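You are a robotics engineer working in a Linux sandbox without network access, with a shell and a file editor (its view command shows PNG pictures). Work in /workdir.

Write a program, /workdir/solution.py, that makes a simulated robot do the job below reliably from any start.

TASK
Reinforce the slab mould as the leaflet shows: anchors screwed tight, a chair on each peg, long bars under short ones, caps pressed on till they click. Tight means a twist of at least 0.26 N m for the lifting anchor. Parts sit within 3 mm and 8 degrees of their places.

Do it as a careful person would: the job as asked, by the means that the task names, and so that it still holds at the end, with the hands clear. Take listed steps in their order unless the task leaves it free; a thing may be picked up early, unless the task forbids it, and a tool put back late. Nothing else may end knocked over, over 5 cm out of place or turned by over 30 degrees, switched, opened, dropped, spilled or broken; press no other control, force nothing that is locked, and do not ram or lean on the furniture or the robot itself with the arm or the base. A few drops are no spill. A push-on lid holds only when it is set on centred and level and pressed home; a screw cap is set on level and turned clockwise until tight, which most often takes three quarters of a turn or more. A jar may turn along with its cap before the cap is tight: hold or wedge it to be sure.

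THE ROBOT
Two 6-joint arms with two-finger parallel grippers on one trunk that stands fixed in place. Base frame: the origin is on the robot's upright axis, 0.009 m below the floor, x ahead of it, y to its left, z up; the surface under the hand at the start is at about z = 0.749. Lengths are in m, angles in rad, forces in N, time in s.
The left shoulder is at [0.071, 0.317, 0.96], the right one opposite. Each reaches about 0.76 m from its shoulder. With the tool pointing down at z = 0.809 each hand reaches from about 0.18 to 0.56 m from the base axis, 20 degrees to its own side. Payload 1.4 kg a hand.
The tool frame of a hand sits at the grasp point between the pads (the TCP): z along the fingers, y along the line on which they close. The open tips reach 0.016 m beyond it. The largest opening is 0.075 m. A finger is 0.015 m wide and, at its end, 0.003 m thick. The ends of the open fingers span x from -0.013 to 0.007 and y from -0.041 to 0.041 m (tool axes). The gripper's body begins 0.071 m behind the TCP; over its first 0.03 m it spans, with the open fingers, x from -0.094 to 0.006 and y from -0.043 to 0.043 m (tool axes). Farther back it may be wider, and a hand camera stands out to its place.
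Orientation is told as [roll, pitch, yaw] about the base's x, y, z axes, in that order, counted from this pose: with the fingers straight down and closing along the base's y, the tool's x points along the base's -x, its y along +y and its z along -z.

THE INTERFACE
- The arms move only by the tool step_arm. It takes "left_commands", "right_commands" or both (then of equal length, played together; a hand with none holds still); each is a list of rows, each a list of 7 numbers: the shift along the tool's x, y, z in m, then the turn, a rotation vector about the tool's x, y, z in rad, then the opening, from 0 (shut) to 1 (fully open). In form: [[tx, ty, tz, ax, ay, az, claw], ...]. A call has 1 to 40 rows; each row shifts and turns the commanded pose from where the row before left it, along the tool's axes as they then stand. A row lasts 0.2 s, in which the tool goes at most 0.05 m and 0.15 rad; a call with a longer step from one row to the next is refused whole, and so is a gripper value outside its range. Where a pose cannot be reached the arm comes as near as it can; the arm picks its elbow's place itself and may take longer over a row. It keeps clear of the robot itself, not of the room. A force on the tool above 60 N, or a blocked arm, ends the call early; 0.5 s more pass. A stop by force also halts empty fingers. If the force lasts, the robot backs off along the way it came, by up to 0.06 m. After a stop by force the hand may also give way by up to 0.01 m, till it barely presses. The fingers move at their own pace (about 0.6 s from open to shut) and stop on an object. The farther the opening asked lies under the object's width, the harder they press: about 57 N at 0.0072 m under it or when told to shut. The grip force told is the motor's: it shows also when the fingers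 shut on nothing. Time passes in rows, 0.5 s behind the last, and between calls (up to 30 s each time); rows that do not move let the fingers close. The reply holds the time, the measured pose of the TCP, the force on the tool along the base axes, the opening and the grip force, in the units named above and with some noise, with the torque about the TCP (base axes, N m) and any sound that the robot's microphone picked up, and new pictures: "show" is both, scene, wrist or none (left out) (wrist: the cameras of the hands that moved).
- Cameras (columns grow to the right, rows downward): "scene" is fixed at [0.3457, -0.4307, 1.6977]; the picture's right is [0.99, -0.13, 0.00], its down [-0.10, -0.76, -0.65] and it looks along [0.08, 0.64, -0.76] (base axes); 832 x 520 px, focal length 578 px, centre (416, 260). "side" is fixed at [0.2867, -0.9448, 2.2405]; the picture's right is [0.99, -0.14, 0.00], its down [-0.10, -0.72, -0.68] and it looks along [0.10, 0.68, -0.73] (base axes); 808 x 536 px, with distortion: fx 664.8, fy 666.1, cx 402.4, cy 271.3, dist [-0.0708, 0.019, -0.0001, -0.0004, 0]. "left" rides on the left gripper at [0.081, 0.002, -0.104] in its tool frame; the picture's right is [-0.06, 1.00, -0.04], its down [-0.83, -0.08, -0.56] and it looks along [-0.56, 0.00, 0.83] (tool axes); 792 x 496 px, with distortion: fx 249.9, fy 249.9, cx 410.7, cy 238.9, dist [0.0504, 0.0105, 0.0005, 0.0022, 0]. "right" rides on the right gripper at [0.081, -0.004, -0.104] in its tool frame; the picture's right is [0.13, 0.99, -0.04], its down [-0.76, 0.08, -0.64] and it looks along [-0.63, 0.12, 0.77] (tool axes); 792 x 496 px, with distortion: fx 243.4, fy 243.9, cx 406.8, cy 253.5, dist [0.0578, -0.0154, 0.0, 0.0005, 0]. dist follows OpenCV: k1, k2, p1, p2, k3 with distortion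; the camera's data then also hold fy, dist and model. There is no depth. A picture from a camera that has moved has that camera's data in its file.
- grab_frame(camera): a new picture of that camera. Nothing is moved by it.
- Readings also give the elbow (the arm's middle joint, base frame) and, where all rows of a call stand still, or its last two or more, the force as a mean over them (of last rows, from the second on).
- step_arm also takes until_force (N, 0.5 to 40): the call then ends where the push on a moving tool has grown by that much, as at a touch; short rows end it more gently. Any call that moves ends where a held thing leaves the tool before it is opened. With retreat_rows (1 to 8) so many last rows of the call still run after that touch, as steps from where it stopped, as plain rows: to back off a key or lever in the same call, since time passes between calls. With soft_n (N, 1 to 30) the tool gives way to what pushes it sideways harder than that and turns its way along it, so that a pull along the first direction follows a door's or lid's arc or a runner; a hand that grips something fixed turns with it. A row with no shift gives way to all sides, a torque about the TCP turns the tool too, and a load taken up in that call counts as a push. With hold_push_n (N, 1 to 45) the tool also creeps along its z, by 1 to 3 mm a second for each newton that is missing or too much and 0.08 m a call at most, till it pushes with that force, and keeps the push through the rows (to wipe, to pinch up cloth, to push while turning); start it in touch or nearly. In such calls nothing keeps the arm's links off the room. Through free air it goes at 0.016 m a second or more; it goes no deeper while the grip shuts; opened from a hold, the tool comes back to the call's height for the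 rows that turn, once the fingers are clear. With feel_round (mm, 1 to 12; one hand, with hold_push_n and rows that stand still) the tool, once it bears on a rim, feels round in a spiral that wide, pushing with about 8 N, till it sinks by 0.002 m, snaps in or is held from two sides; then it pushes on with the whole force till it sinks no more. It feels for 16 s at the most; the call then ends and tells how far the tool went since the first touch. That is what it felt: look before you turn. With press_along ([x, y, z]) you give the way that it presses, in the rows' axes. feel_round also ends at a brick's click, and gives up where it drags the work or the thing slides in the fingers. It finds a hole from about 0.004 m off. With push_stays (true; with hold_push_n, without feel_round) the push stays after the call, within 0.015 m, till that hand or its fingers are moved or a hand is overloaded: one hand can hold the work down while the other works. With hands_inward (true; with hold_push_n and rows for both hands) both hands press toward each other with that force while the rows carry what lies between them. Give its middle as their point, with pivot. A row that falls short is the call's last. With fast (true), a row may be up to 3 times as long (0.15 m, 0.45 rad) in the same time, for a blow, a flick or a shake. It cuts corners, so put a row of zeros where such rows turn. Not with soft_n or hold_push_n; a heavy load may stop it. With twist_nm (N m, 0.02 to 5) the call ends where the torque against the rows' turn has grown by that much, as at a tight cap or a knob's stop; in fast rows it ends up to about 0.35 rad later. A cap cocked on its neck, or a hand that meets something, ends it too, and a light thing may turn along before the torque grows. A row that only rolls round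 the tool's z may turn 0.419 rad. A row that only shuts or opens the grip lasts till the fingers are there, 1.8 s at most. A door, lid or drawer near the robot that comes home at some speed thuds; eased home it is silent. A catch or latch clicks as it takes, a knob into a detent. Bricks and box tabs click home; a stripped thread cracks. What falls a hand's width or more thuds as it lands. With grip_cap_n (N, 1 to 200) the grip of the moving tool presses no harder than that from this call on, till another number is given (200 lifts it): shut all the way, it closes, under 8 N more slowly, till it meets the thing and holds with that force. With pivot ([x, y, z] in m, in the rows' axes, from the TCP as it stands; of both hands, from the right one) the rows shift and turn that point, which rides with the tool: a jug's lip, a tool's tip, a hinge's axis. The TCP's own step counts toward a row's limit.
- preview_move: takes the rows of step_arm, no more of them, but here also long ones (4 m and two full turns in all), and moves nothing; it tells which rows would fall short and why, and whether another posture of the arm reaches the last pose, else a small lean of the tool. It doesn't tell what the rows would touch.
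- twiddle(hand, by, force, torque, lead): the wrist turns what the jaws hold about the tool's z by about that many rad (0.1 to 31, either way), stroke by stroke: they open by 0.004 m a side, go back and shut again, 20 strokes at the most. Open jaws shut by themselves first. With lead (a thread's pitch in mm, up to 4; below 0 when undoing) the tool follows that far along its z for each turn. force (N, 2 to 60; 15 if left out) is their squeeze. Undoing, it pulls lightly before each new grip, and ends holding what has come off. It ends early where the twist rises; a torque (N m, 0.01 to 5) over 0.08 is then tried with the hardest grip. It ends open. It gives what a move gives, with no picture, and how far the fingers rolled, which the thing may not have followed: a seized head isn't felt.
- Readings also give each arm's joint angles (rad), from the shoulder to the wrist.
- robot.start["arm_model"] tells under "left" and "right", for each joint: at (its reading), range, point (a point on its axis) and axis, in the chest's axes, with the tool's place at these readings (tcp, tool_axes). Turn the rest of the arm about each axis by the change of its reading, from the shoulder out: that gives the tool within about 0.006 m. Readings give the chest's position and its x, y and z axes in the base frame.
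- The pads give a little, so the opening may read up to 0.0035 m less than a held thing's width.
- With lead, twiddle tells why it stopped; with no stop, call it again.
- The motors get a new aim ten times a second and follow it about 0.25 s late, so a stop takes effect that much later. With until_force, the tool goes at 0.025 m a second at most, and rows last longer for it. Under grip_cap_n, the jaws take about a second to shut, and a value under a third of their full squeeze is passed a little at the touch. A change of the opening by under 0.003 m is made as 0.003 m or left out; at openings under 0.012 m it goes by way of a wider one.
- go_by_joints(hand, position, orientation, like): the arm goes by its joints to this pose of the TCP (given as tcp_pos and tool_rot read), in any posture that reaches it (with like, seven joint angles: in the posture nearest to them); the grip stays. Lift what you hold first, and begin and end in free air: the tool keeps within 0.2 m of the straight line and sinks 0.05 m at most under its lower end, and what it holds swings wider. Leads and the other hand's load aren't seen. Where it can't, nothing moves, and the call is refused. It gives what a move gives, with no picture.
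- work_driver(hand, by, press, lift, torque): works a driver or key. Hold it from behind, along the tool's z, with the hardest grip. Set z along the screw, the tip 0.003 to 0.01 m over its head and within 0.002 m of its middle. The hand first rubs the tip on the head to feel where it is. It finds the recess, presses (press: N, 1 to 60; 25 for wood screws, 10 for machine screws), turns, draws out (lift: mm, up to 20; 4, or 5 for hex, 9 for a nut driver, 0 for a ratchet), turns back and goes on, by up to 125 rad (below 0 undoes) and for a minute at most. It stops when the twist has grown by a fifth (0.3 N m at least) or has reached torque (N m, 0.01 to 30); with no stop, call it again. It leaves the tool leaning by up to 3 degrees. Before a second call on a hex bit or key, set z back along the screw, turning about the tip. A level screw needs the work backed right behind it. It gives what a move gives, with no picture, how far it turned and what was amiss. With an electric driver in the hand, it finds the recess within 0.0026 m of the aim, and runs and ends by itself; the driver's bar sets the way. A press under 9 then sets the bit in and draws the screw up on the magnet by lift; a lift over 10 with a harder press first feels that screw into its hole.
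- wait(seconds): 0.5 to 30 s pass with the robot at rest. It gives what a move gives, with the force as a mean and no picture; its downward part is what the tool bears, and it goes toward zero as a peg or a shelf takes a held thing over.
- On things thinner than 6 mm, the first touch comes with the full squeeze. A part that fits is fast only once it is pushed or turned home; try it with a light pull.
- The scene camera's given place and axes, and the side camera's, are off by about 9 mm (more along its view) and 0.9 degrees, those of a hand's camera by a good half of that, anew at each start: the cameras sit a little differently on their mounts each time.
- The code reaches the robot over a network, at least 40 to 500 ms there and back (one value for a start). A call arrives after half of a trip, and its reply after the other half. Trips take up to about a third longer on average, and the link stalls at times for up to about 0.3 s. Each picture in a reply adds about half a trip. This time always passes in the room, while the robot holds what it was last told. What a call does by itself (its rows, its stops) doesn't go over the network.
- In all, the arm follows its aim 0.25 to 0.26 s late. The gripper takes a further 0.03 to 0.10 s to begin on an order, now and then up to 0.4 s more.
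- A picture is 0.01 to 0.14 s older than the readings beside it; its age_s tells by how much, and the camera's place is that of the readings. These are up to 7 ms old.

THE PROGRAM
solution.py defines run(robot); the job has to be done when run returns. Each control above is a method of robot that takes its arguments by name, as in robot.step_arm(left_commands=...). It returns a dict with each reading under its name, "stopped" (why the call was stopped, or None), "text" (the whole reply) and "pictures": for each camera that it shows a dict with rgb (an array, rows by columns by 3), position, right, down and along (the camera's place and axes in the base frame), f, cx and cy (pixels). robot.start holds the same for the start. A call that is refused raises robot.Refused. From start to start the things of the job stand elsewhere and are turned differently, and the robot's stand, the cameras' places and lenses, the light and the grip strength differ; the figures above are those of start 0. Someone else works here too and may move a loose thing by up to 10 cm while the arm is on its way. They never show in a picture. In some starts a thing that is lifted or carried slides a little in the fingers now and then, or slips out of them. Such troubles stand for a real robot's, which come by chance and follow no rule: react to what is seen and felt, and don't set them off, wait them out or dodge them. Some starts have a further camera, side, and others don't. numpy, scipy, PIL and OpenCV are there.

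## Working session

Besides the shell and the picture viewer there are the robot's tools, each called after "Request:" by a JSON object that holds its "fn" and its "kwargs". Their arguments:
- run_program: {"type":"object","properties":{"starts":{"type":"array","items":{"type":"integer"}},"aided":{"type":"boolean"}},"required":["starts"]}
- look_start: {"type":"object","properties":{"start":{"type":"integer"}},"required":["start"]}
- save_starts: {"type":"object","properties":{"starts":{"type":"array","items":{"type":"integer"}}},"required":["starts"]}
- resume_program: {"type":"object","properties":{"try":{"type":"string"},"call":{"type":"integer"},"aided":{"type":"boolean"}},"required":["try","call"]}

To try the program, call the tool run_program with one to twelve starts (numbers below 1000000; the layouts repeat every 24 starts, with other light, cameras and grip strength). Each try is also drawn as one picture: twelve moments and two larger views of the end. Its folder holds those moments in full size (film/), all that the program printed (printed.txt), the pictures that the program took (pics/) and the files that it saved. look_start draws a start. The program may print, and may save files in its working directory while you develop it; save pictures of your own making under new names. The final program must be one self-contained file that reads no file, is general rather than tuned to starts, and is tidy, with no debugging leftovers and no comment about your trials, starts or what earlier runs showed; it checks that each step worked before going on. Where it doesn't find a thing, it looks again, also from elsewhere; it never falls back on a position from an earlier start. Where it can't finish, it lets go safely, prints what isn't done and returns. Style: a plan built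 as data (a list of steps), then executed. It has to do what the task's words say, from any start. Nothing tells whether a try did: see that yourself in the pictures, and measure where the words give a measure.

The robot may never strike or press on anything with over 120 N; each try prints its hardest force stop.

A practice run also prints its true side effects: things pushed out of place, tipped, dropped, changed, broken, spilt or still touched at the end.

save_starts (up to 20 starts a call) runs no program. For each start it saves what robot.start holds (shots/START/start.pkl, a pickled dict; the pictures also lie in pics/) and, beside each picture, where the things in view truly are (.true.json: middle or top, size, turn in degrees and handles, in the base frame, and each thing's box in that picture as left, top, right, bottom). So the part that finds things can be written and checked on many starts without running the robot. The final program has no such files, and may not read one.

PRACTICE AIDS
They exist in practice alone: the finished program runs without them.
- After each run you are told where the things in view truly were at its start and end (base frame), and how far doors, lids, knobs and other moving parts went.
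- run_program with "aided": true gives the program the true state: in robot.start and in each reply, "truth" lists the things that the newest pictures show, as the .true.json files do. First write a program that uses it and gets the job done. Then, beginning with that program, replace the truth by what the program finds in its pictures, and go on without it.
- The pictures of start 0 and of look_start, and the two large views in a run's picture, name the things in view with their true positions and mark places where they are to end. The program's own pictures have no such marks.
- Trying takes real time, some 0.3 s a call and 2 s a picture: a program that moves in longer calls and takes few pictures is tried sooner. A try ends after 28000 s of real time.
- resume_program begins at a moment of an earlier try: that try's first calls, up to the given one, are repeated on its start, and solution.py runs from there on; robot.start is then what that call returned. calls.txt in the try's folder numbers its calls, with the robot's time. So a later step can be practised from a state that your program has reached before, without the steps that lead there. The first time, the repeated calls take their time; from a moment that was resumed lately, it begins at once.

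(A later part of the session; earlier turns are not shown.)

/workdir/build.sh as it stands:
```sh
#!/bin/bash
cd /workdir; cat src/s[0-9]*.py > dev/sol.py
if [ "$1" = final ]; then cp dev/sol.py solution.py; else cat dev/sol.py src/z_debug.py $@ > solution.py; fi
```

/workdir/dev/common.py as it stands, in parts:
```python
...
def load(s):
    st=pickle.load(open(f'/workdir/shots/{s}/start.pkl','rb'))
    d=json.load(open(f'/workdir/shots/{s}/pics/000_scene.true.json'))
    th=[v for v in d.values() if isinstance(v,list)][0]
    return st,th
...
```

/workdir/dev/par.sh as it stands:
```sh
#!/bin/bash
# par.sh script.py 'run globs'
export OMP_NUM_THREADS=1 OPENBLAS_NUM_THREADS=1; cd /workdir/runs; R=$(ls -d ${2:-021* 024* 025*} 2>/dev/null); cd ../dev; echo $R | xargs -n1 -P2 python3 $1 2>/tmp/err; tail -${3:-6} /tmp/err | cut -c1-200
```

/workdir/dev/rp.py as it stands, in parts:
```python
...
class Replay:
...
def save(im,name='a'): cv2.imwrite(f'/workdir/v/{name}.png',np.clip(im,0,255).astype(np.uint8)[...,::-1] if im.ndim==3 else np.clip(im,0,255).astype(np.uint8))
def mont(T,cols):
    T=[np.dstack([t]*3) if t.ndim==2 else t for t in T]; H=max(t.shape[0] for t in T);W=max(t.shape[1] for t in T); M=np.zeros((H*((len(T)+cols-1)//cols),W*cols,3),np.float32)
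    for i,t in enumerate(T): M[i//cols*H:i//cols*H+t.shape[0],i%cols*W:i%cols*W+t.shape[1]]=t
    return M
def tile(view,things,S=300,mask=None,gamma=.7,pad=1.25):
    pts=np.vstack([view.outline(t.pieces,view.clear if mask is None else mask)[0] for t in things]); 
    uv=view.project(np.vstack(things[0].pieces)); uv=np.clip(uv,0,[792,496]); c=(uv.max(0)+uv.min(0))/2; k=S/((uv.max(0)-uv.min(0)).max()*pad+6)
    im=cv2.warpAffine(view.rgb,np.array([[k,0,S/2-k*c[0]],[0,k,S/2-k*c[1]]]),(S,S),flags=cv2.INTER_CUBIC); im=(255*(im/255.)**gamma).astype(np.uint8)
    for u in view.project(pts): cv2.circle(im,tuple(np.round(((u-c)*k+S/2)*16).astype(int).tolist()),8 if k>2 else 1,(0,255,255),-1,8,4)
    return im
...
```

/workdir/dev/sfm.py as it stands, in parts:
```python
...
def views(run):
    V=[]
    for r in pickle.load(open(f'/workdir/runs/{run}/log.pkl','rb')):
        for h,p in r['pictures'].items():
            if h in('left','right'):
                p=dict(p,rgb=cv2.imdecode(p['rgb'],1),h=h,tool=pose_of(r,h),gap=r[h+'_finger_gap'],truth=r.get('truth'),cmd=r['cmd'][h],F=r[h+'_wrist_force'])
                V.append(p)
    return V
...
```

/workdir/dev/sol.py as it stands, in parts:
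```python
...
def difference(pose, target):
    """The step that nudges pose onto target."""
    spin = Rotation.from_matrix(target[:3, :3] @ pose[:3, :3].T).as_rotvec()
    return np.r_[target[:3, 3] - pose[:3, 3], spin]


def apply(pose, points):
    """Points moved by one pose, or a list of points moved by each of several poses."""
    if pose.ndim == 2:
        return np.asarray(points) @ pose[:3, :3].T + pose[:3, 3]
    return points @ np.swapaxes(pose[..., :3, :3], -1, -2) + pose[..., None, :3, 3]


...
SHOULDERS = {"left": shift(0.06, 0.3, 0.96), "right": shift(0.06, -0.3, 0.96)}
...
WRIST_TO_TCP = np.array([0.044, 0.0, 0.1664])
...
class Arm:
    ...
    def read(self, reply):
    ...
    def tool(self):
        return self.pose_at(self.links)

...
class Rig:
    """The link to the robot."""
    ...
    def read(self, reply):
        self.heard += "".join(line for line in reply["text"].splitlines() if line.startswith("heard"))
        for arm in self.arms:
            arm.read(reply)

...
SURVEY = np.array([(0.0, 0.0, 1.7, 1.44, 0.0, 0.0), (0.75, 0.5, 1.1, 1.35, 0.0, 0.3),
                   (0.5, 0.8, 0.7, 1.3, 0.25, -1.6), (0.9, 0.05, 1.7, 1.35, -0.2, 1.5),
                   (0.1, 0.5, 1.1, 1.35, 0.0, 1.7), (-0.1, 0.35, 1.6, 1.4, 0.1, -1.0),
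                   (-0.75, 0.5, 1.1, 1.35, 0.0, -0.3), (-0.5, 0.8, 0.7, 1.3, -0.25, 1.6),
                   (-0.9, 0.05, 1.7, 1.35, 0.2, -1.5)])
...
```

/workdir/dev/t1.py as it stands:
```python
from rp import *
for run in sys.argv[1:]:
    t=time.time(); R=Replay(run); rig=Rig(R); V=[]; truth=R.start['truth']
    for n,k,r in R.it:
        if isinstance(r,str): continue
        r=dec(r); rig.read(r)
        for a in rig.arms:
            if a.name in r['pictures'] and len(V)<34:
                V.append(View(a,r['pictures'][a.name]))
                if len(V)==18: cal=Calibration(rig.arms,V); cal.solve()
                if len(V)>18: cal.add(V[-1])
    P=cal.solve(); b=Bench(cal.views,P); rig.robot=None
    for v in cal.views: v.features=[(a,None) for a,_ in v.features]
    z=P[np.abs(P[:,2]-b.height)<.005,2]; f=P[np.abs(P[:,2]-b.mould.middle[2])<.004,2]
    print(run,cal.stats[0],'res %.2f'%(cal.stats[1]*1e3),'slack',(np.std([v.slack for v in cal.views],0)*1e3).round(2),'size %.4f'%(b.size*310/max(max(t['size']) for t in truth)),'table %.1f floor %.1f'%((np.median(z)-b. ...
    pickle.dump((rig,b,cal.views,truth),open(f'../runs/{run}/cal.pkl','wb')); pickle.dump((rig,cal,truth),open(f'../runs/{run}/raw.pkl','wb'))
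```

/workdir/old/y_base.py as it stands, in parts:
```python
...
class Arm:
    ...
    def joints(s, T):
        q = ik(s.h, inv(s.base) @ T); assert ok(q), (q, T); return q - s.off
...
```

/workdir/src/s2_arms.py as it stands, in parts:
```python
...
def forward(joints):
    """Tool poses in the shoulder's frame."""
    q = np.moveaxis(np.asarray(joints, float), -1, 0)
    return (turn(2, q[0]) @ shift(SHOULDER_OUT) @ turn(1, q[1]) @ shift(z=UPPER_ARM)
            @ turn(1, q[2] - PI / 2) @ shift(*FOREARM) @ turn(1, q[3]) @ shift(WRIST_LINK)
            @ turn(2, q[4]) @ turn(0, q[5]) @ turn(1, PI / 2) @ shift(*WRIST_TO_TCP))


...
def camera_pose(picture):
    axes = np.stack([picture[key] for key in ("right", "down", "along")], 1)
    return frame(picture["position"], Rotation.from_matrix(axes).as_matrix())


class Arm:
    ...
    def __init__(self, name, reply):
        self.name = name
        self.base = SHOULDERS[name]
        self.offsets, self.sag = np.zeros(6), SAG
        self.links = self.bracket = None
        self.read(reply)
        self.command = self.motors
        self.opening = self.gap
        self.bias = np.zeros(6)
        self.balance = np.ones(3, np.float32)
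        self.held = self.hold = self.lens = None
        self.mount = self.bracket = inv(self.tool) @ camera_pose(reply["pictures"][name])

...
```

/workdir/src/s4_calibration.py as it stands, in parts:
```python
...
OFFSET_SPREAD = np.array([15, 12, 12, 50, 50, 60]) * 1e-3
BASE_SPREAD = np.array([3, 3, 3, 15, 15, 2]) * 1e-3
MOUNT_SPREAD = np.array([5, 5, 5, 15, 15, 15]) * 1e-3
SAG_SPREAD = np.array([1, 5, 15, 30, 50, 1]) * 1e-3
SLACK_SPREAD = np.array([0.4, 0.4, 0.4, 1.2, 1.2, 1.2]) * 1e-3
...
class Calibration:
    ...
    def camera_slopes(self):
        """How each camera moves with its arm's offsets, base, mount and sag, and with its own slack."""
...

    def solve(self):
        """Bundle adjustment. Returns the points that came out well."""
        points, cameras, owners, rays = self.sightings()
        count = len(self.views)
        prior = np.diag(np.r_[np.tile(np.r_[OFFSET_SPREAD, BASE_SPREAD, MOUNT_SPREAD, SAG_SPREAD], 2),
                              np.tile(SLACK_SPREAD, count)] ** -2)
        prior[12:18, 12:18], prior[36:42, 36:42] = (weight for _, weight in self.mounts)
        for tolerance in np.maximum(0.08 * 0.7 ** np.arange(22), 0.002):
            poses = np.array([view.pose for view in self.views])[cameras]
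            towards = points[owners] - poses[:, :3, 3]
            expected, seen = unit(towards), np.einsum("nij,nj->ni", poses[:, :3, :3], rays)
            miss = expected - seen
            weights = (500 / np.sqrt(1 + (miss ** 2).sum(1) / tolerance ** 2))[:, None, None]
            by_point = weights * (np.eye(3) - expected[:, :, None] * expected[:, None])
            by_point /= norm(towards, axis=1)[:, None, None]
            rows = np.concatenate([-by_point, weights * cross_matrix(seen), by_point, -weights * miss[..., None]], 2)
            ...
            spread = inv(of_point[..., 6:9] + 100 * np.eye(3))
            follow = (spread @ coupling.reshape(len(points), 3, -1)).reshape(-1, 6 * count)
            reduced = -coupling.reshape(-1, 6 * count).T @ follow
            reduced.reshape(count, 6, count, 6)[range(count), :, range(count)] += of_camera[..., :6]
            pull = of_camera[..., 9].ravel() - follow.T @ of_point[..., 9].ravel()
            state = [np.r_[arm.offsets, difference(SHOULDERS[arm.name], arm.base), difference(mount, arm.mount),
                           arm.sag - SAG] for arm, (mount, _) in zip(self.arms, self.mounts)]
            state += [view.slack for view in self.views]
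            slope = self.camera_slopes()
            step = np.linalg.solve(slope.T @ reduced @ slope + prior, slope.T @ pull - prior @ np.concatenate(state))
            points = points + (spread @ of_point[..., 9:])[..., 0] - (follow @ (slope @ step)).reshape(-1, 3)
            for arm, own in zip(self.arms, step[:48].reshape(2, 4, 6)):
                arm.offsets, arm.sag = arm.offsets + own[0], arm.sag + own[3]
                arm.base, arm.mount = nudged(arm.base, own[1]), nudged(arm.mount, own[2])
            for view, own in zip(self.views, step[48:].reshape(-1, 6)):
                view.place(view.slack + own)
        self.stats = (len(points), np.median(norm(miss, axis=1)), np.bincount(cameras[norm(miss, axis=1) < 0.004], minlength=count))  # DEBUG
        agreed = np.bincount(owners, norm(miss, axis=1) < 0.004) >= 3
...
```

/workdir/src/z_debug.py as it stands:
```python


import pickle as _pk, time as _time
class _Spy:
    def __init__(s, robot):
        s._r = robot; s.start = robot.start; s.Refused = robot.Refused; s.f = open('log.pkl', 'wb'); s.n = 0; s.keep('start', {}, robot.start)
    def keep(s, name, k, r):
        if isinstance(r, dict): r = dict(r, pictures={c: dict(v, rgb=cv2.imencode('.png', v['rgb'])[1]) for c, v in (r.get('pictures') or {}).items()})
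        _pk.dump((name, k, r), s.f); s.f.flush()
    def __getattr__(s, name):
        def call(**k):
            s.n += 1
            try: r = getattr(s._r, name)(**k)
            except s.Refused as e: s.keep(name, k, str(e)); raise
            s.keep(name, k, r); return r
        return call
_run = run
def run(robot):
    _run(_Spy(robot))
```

```bash
cd /workdir/dev; cat > t13.py <<'E'
from rp import *
for run in sys.argv[1:]:
    R=Replay(run); rig=Rig(R); i=0
    for n,k,r in R.it:
        if isinstance(r,str): continue
        rig.read(r)
        for a in rig.arms:
            if a.name in r['pictures']:
                j=np.array(r[a.name+'_joint angles'])
                if a.name=='left' and i>12: print(i,a.name[0],j, ((a.motors[:4]-j[[0,1,3,4]])*1e3).round(0), a.force, r['pictures'][a.name].get('age_s'), ((a.command-a.motors)*0)[:0])
                i+=1
rig,cal,truth=pickle.load(open('../runs/024_start248/raw.pkl','rb'))
for a in rig.arms: print(a.offsets,a.sag,difference(SHOULDERS[a.name],a.base))
E
python3 t13.py 024_start248
```

```text
14 l [ 0.503  0.798  0.     0.682  1.311  1.326 -1.599] [-1009.     4.    -7.     7.] [-2.9  0.5 -1.2] 0.128 []
16 l [0.892 0.065 0.    1.681 1.358 1.761 1.489] [-1778.    -2.     1.    -3.] [ 2.  -2.8  0.8] 0.105 []
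18 l [ 0.929  0.981  0.     0.838  0.956  1.726 -1.566] [-1860.     7.   -10.     8.] [ 1.2 -1.7  1.6] 0.132 []
19 l [ 0.618  0.862  0.     1.051  1.042  1.37  -0.237] [-1236.    12.   -21.    20.] [ 1.7 -2.  -0.5] 0.127 []
20 l [0.654 0.641 0.    1.236 1.087 1.543 1.679] [-1304.    -5.     9.    -9.] [ 5.4 -3.9  1.3] 0.126 []
21 l [ 0.51   1.129  0.     0.55   1.419  1.386 -0.328] [-1020.    32.   -60.    39.] [-7.   3.2 -1.4] 0.101 []
26 l [ 0.178  0.443  0.     1.325  0.834  2.016 -1.491] [-359.    7.   -8.    6.] [-2.7  1.  -1.3] 0.1 []
28 l [-0.311  0.904  0.     0.906  0.817  1.328 -1.581] [618.   1.  -4.   4.] [-5.9 -1.2 -1.9] 0.131 []
32 l [-0.051  0.597  0.     0.904  1.18   1.684 -1.754] [97.  1. -2.  0.] [-4.8 -1.2 -1.9] 0.116 []
33 l [ 0.056  0.581  0.     1.054  1.138  1.456 -1.419] [-115.    5.   -7.    6.] [5.2 0.1 2.7] 0.119 []
[ 0.0129  0.0196 -0.0476  0.1305 -0.0126  0.0344] [ 0.      0.0218 -0.0375  0.0825 -0.0304  0.    ] [-0.0009  0.0058 -0.0102 -0.0043 -0.0086  0.0004]
[ 0.0116  0.0152 -0.0065  0.0227 -0.0013  0.0207] [0.     0.0137 0.0142 0.0899 0.1766 0.    ] [-0.0052 -0.001  -0.0011  0.0011 -0.0198  0.0003]
```

```bash
cd /workdir; python3 - <<'E'
import re
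p='src/s2_arms.py'; s=open(p).read()
s=s.replace('self.mount = self.bracket = inv(self.tool) @ camera_pose(reply["pictures"][name])','self.mount = self.bracket = inv(self.base @ forward(self.motors)) @ camera_pose(reply["pictures"][name])')
open(p,'w').write(s)
E
./build.sh; cd dev; python3 t13.py 024_start248 | head -8; time ./par.sh t1.py
```

```text
14 l [ 0.503  0.798  0.     0.682  1.311  1.326 -1.599] [-1005.    -1.     2.     1.] [-2.9  0.5 -1.2] 0.128 []
16 l [0.892 0.065 0.    1.681 1.358 1.761 1.489] [-1784.    -0.    -1.     1.] [ 2.  -2.8  0.8] 0.105 []
18 l [ 0.929  0.981  0.     0.838  0.956  1.726 -1.566] [-1857.     1.    -0.     1.] [ 1.2 -1.7  1.6] 0.132 []
19 l [ 0.618  0.862  0.     1.051  1.042  1.37  -0.237] [-1236.    -0.     1.    -0.] [ 1.7 -2.  -0.5] 0.127 []
20 l [0.654 0.641 0.    1.236 1.087 1.543 1.679] [-1308.    -2.     1.    -0.] [ 5.4 -3.9  1.3] 0.126 []
21 l [ 0.51   1.129  0.     0.55   1.419  1.386 -0.328] [-1020.     1.     0.     1.] [-7.   3.2 -1.4] 0.101 []
26 l [ 0.178  0.443  0.     1.325  0.834  2.016 -1.491] [-356.    2.   -1.   -0.] [-2.7  1.  -1.3] 0.1 []
28 l [-0.311  0.904  0.     0.906  0.817  1.328 -1.581] [621.  -2.   3.  -2.] [-5.9 -1.2 -1.9] 0.131 []
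021_start240 1032 res 0.73 slack [0.35 0.3  0.41 1.03 1.18 1.27] size 1.0000 table -0.8 floor -0.5
021_start244 1399 res 0.74 slack [0.3  0.23 0.33 1.05 1.38 0.8 ] size 1.0007 table -0.3 floor -0.5
024_start241 1301 res 0.82 slack [0.25 0.17 0.2  0.67 0.79 0.42] size 1.0016 table -0.3 floor -0.3
024_start242 1262 res 0.75 slack [0.23 0.25 0.24 0.7  0.89 0.74] size 1.0015 table -0.5 floor -0.5
024_start245 1356 res 0.70 slack [0.25 0.25 0.21 0.8  0.73 0.62] size 1.0031 table -0.7 floor -0.4
024_start243 674 res 0.91 slack [0.33 0.17 0.27 0.54 0.96 0.67] size 1.0020 table 0.0 floor -0.0
024_start246 883 res 0.72 slack [0.36 0.44 0.37 1.08 1.05 1.23] size 1.0002 table -0.2 floor -0.5
024_start247 1460 res 0.75 slack [0.4  0.27 0.18 0.63 0.9  0.89] size 0.9996 table -0.1 floor -0.5
024_start249 1021 res 0.74 slack [0.21 0.19 0.17 0.69 0.7  0.52] size 1.0015 table -0.3 floor -0.3
024_start248 785 res 0.89 slack [1.29 0.55 0.42 1.06 2.95 1.62] size 1.0085 table 0.7 floor -0.7
024_start251 1396 res 0.76 slack [0.25 0.35 0.2  0.66 0.8  1.12] size 0.9996 table -0.4 floor -0.3
024_start250 1104 res 0.77 slack [0.23 0.22 0.15 0.76 0.71 0.57] size 0.9980 table -0.4 floor -0.5
024_start252 1125 res 0.72 slack [0.23 0.23 0.14 0.65 0.76 0.52] size 1.0014 table -0.4 floor -0.5
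real	3m38.651s
user	6m15.373s
sys	0m35.234s
```

```bash
cd /workdir; python3 - <<'E'
p='src/s4_calibration.py'; s=open(p).read()
s=s.replace('''        prior = np.diag(np.r_[np.tile(np.r_[OFFSET_SPREAD, BASE_SPREAD, MOUNT_SPREAD, SAG_SPREAD], 2),
                              np.tile(SLACK_SPREAD, count)] ** -2)
        prior[12:18, 12:18], prior[36:42, 36:42] = (weight for _, weight in self.mounts)
''','')
s=s.replace('''            slope = self.camera_slopes()
''','''            slope, prior = self.camera_slopes(), self.prior()
''')
s=s.replace('''    def solve(self):''','''    def prior(self):
        """How firmly each unknown is held to zero. A view that is far off is held less firmly."""
        blocks = []
        for _, weight in self.mounts:
            blocks += [np.diag(np.r_[OFFSET_SPREAD, BASE_SPREAD] ** -2), weight, np.diag(SAG_SPREAD ** -2)]
        for view in self.views:
            blocks.append(np.diag(SLACK_SPREAD ** -2) * min(1, 6 / (1 + norm(view.slack / SLACK_SPREAD) ** 2)))
        return block_diag(*blocks)

    def solve(self):''')
open(p,'w').write(s)
E
./build.sh; cd dev; python3 t1.py 024_start248;  cat > t13.py <<'E'
from rp import *
rig,cal,truth=pickle.load(open('../runs/024_start248/raw.pkl','rb'))
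for i,v in enumerate(cal.views):
  if v.arm.name=='left': print(i,v.arm.name[0],v.joints.round(2),(v.slack*1e3).round(1),cal.stats[2][i])
for a in rig.arms: print(a.offsets,a.sag,difference(SHOULDERS[a.name],a.base),difference(a.bracket,a.mount))
E
python3 t13.py
```

```text
024_start248 799 res 0.83 slack [2.82 0.75 0.4  0.9  2.38 1.24] size 1.0031 table -0.5 floor -0.4
0 l [0.01 0.01 1.69 1.44 0.   0.01] [ 0.7  0.1  0.1 -0.3 -1.8  0.5] 141
2 l [0.75 0.49 1.11 1.35 0.   0.3 ] [ 0.  -0.1  0.2 -0.2  0.3  0.2] 140
4 l [ 0.51  0.78  0.72  1.29  0.24 -1.59] [-5.1 -1.2  0.   0.1  9.5  0.7] 79
6 l [ 0.89  0.06  1.69  1.35 -0.2   1.49] [-0.4 -0.2 -0.3 -0.6  1.9 -0.7] 114
8 l [ 0.1   0.48  1.12  1.34 -0.01  1.69] [ 0.4 -0.1  0.3 -0.8 -1.2 -1.5] 145
10 l [-0.09  0.36  1.6   1.4   0.09 -1.  ] [ 0.4 -0.  -0.2 -0.3 -0.9 -0.6] 73
12 l [-0.74  0.49  1.11  1.36  0.   -0.31] [ 0.1 -0.1  0.1 -0.5  0.1 -0.3] 117
14 l [-0.5   0.8   0.68  1.31 -0.24  1.6 ] [-7.8 -2.8 -1.2  2.6  5.1 -2.8] 79
16 l [-0.89  0.07  1.68  1.36  0.19 -1.49] [-0.1 -0.  -0.2 -0.6  1.   0.4] 86
18 l [-0.93  0.98  0.84  0.96  0.16  1.56] [ 0.2 -0.2  0.1 -0.6 -0.5 -0.6] 57
19 l [-0.62  0.86  1.05  1.04 -0.2   0.24] [-0.5  0.1 -0.2  0.5  1.2 -0. ] 74
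20 l [-0.65  0.64  1.24  1.09 -0.03 -1.68] [ 0.   0.5 -0.3  1.3  0.9  0.6] 103
21 l [-0.51  1.13  0.55  1.42 -0.18  0.33] [-13.5  -2.9  -1.4   1.9   4.7  -3.3] 70
26 l [-0.18  0.44  1.32  0.83  0.44  1.49] [ 0.5  0.1  0.9 -0.2 -3.5  0.4] 123
28 l [ 0.31  0.9   0.91  0.82 -0.24  1.58] [-4.9 -1.1  0.4  1.   5.  -3.9] 80
32 l [0.05 0.6  0.9  1.18 0.11 1.75] [-1.7 -0.4  0.4 -0.9  1.8 -2.2] 136
33 l [-0.05  0.58  1.06  1.14 -0.11  1.42] [-0.1  0.3  0.1 -0.   0.1  1. ] 99
[ 0.0167  0.0058 -0.0017  0.0893 -0.0126  0.0267] [0.     0.0144 0.0129 0.1247 0.157  0.    ] [-0.0012  0.0038 -0.0081 -0.0059 -0.0132  0.0003] [-0.0097 -0.006   0.005   0.0003 -0.0042 -0.0056]
[ 0.0188  0.0128 -0.0069  0.026  -0.0011  0.0352] [0.     0.014  0.0163 0.1114 0.1711 0.    ] [-0.006  -0.0023 -0.0055  0.003  -0.0196  0.0004] [ 0.0006  0.0052  0.004  -0.0005 -0.0068 -0.0002]
```

```bash
cd /workdir/dev; rm -f ../v/a.png; cat > t13.py <<'E'
from rp import *
rig,cal,truth=pickle.load(open('../runs/024_start248/raw.pkl','rb'))
R=Replay('024_start248')
for i,v in enumerate(cal.views):
  if v.arm.name=='left': print(i,(v.slack*1e3).round(1)[:3],'eye',v.eye.round(3),'tcp',v.tool[:3,3].round(3),'wrist',apply(v.tool,-WRIST_TO_TCP).round(3))
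save(mont([R.start['pictures']['scene']['rgb'],cal.views[21].rgb,cal.views[14].rgb,cal.views[26].rgb],2))
E
python3 t13.py
```

```text
0 [0.7 0.1 0.1] eye [0.206 0.311 1.111] tcp [0.269 0.31  1.009] wrist [0.326 0.313 1.171]
2 [ 0.  -0.1  0.2] eye [0.247 0.535 1.081] tcp [0.319 0.572 0.992] wrist [0.345 0.583 1.162]
4 [-5.1 -1.2  0. ] eye [0.525 0.467 1.053] tcp [0.494 0.554 0.976] wrist [0.455 0.539 1.143]
6 [-0.4 -0.2 -0.3] eye [0.146 0.58  1.061] tcp [0.218 0.524 0.982] wrist [0.231 0.531 1.153]
8 [ 0.4 -0.1  0.3] eye [0.463 0.467 1.094] tcp [0.474 0.394 0.999] wrist [0.454 0.353 1.164]
10 [ 0.4 -0.  -0.2] eye [0.308 0.195 1.038] tcp [0.324 0.26  0.939] wrist [0.398 0.278 1.093]
12 [ 0.1 -0.1  0.1] eye [0.256 0.083 1.086] tcp [0.328 0.047 0.996] wrist [0.356 0.04  1.166]
14 [-7.8 -2.8 -1.2] eye [0.532 0.153 1.054] tcp [0.503 0.063 0.98 ] wrist [0.462 0.083 1.146]
16 [-0.1 -0.  -0.2] eye [0.154 0.032 1.07 ] tcp [0.222 0.087 0.987] wrist [0.241 0.085 1.159]
18 [ 0.2 -0.2  0.1] eye [ 0.48  -0.035  0.975] tcp [ 0.453 -0.092  0.873] wrist [ 0.373 -0.1    1.025]
19 [-0.5  0.1 -0.2] eye [0.374 0.103 0.94 ] tcp [0.417 0.028 0.856] wrist [0.452 0.032 1.024]
20 [ 0.   0.5 -0.3] eye [ 0.353 -0.058  1.01 ] tcp [ 0.394 -0.005  0.91 ] wrist [0.409 0.046 1.074]
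21 [-13.5  -2.9  -1.4] eye [0.402 0.135 0.952] tcp [0.438 0.069 0.859] wrist [0.49  0.06  1.023]
26 [0.5 0.1 0.9] eye [0.491 0.371 1.117] tcp [0.542 0.337 1.014] wrist [0.471 0.239 1.135]
28 [-4.9 -1.1  0.4] eye [0.544 0.57  0.959] tcp [0.602 0.491 0.89 ] wrist [0.536 0.468 1.047]
32 [-1.7 -0.4  0.4] eye [0.524 0.457 1.132] tcp [0.552 0.398 1.031] wrist [0.49  0.335 1.179]
33 [-0.1  0.3  0.1] eye [0.503 0.393 1.06 ] tcp [0.533 0.31  0.98 ] wrist [0.492 0.289 1.145]
```

View /workdir/v/a.png

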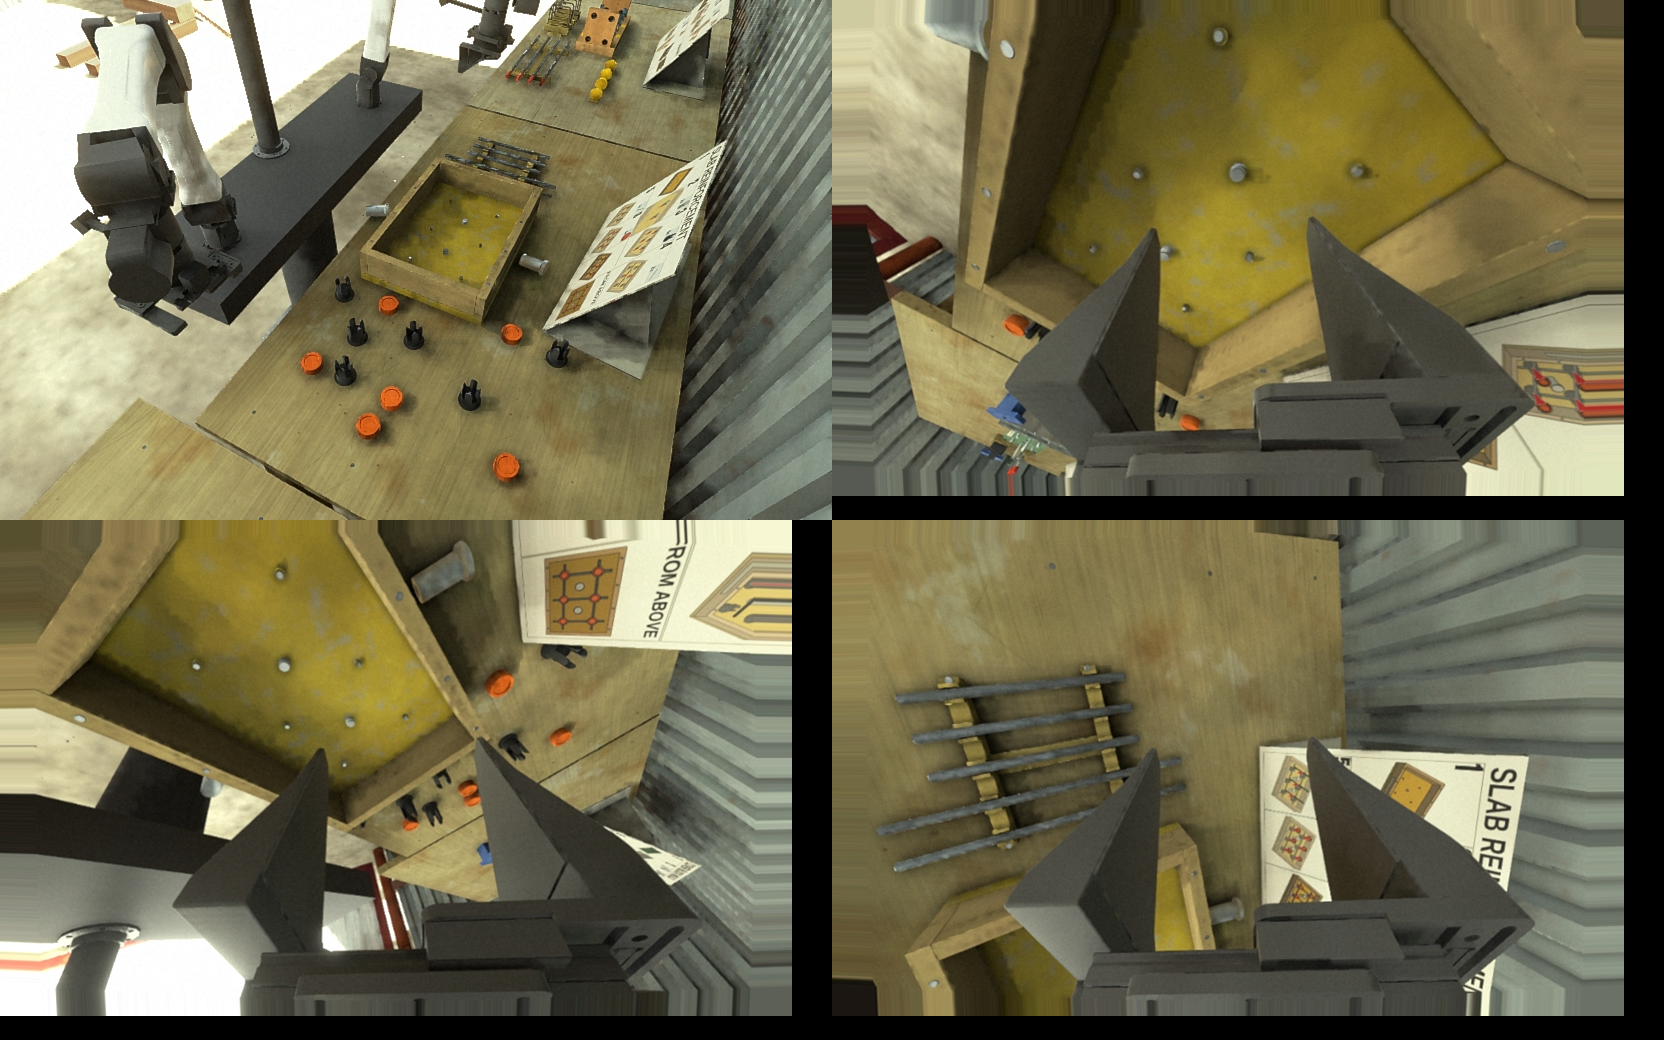

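```bash
cd /workdir/dev; cat > t13.py <<'E'
from rp import *
for run in sys.argv[1:]:
    R=Replay(run); rig=Rig(R); i=0; t0=0
    for n,k,r in R.it:
        if isinstance(r,str): continue
        rig.read(r); rows=len(k.get('left_commands',k.get('right_commands',[])))
        for a in rig.arms:
            if a.name in r['pictures']:
                p=r['pictures'][a.name]
                if i<22 and a.name=='left': print(i,a.name[0],'dt %.2f rows %.1f'%(r['t']-t0,rows*.2), ((a.motors-SURVEY[min(i//2,8)])*1e3).round(0), p.get('age_s'),p['f'],p['cx'],p['cy'],(p['position']-apply(a.base@forward(a.motors),a.bracket[:3,3]))*1e3,r['chest position'])
                if i==14: print(r['text'])
                i+=1
        t0=r['t']
E
python3 t13.py 024_start248; cat t11.py
```

```text
0 l dt 2.60 rows 1.8 [  9.  12. -13.  -2.   0.   9.] 0.102 263.4 382.7 240.1 [ 0.0259  0.2007 -0.225 ] [0.0001, 0.0, 0.9599]
2 l dt 3.40 rows 2.2 [ 2. -9.  9.  1.  2. -1.] 0.129 263.4 382.7 240.1 [-0.4675  0.0725  0.2181] [0.0001, 0.0, 0.9599]
4 l dt 5.80 rows 3.0 [  9. -17.  16.  -7. -12.   9.] 0.11 263.4 382.7 240.1 [-0.0367 -0.1867 -0.1139] [0.0001, 0.0, 0.9599]
6 l dt 6.80 rows 4.8 [ -4.  11.  -8.   4.   4. -10.] 0.119 263.4 382.7 240.1 [-0.2085  0.1682 -0.0309] [0.0001, 0.0, 0.9599]
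8 l dt 4.40 rows 2.2 [ -0. -15.  19. -15.  -5. -10.] 0.105 263.4 382.7 240.1 [0.2181 0.4242 0.0924] [0.0001, 0.0, 0.9599]
10 l dt 7.00 rows 4.2 [ 4.  8. -3. -2. -6.  4.] 0.101 263.4 382.7 240.1 [-0.0923  0.0418 -0.2231] [0.0001, 0.0, 0.9599]
12 l dt 4.90 rows 2.6 [  5. -10.   6.   5.   3.  -7.] 0.117 263.4 382.7 240.1 [ 0.0473  0.227  -0.3289] [0.0001, 0.0, 0.9599]
14 l dt 5.50 rows 3.0 [ -2.  -3. -16.  12.   8.  -1.] 0.128 263.4 382.7 240.1 [ 0.5329 -0.0638 -0.5526] [0.0001, 0.0, 0.9599]
t: 42.4
left_tcp_pos: [0.5283, 0.046, 0.9953]
left_tool_rot: [0.365, -0.218, -2.185]
left_wrist_force: [-2.9, 0.5, -1.2]
left_mean force: [-4.48, 1.82, -2.18]
left_wrist_torque: [0.0, -0.03, 0.02]
left_finger_gap: 0.0751
left_grasp_force: 0.0
left_joint angles: [0.503, 0.798, 0.0, 0.682, 1.311, 1.326, -1.599]
left_elbow: [0.243, 0.1988, 1.1439]
right_tcp_pos: [0.5295, -0.5556, 0.9952]
right_tool_rot: [0.367, -0.218, -2.182]
right_wrist_force: [3.6, -1.9, 1.6]
right_mean force: [-5.45, 2.01, -2.41]
right_wrist_torque: [0.05, 0.01, -0.01]
right_finger_gap: 0.0751
right_grasp_force: 0.1
right_joint angles: [-0.504, 0.808, 0.0, 0.667, 1.316, 1.812, 1.593]
right_elbow: [0.245, -0.402, 1.1421]
left joints allow a turn about the tool's z of: [0.349, -0.175]
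right joints allow a turn about the tool's z of: [0.349, -0.175]
chest position: [0.0001, 0.0, 0.9599]
chest axes: [[1.0, 0.0, 0.0], [0.0, 1.0, 0.0], [0.0, 0.0, 1.0]]
16 l dt 7.40 rows 4.8 [  8.  15. -20.   9. -10.  11.] 0.105 263.4 382.7 240.1 [-0.2258 -0.1194 -0.2547] [0.0001, 0.0, 0.9599]
18 l dt 10.60 rows 8.0 [ -28.  932. -862. -393.  -43. 3066.] 0.132 263.4 382.7 240.1 [ 0.1876 -0.1579 -0.1423] [0.0001, 0.0, 0.9599]
19 l dt 6.30 rows 4.2 [ 282.  812. -648. -308. -401. 1737.] 0.127 263.4 382.7 240.1 [-0.0813 -0.1397 -0.3199] [0.0001, 0.0, 0.9599]
20 l dt 6.60 rows 4.8 [ 246.  589. -463. -263. -229. -179.] 0.126 263.4 382.7 240.1 [-0.2388 -0.4165 -0.1513] [0.0001, 0.0, 0.9599]
21 l dt 6.50 rows 4.6 [  390.  1080. -1150.    70.  -384.  1827.] 0.101 263.4 382.7 240.1 [-0.1235  0.3588 -0.1146] [0.0001, 0.0, 0.9599]
from rp import *
T=[]
for run in sys.argv[1:]:
    rig,b,views,truth=pickle.load(open(f'../runs/{run}/cal.pkl','rb')); print(run,[(a.offsets*1e3).round() for a in rig.arms])
    for i,v in enumerate(views):
        m=b.mould.fitted([(v,v.clear)],[.005]*3+[.02]*3+[0],(4,3,2,2))
        if m.seen>700:
            C=b.mould.pose@inv(m.pose); P=v.eye+.15*v.pose[:3,2]
            print(i,v.arm.name[0],'slack',(v.slack*1e3).round(1),'corr',(difference(v.pose,C@v.pose)*1e3).round(1),'at tip',((apply(C,P)-P)*1e3).round(1),round(m.match,2))
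            if i in (8,12,14,18,21,19): T.append(tile(v,[b.mould],500,pad=1))
save(mont(T[:6],3))
```

```bash
cd /workdir/dev; rm -f ../v/a.png; python3 t11.py 024_start248 | grep -v " r "
```

```text
024_start248 [array([ 17.,   6.,  -2.,  89., -13.,  27.]), array([19., 13., -7., 26., -1., 35.])]
0 l slack [ 0.7  0.1  0.1 -0.3 -1.8  0.5] corr [ 0.1 -0.6  3.1  3.4  3.6  2.4] at tip [-0.3  0.   2.8] 0.62
12 l slack [ 0.1 -0.1  0.1 -0.5  0.1 -0.3] corr [ 1.4 -0.6  1.8  1.5  5.8  0.7] at tip [ 0.8 -0.3  1.3] 0.63
14 l slack [-7.8 -2.8 -1.2  2.6  5.1 -2.8] corr [ 0.   0.1 -0.1 -0.9  0.1 -0.1] at tip [ 0. -0.  0.] 0.65
16 l slack [-0.1 -0.  -0.2 -0.6  1.   0.4] corr [ 0.9  0.6  1.8 -1.3  5.1  0.5] at tip [0.3 0.5 1.3] 0.71
18 l slack [ 0.2 -0.2  0.1 -0.6 -0.5 -0.6] corr [ 0.5  1.3 -0.2 -5.1  2.3 -0.8] at tip [0.1 0.7 0.2] 0.58
19 l slack [-0.5  0.1 -0.2  0.5  1.2 -0. ] corr [ 1.3  0.1  0.  -0.5  4.7 -1.1] at tip [ 0.7  0.  -0.1] 0.54
20 l slack [ 0.   0.5 -0.3  1.3  0.9  0.6] corr [ 0.4 -0.6  0.1  2.8  1.7  0.3] at tip [ 0.2 -0.2  0.1] 0.56
21 l slack [-13.5  -2.9  -1.4   1.9   4.7  -3.3] corr [ 0.9 -0.4 -0.1  1.1  3.6 -0.1] at tip [ 0.5 -0.3 -0.3] 0.59
33 l slack [-0.1  0.3  0.1 -0.   0.1  1. ] corr [-1.  -0.8  2.4  5.3 -2.6  0.5] at tip [-0.7 -0.2  1.9] 0.67
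```

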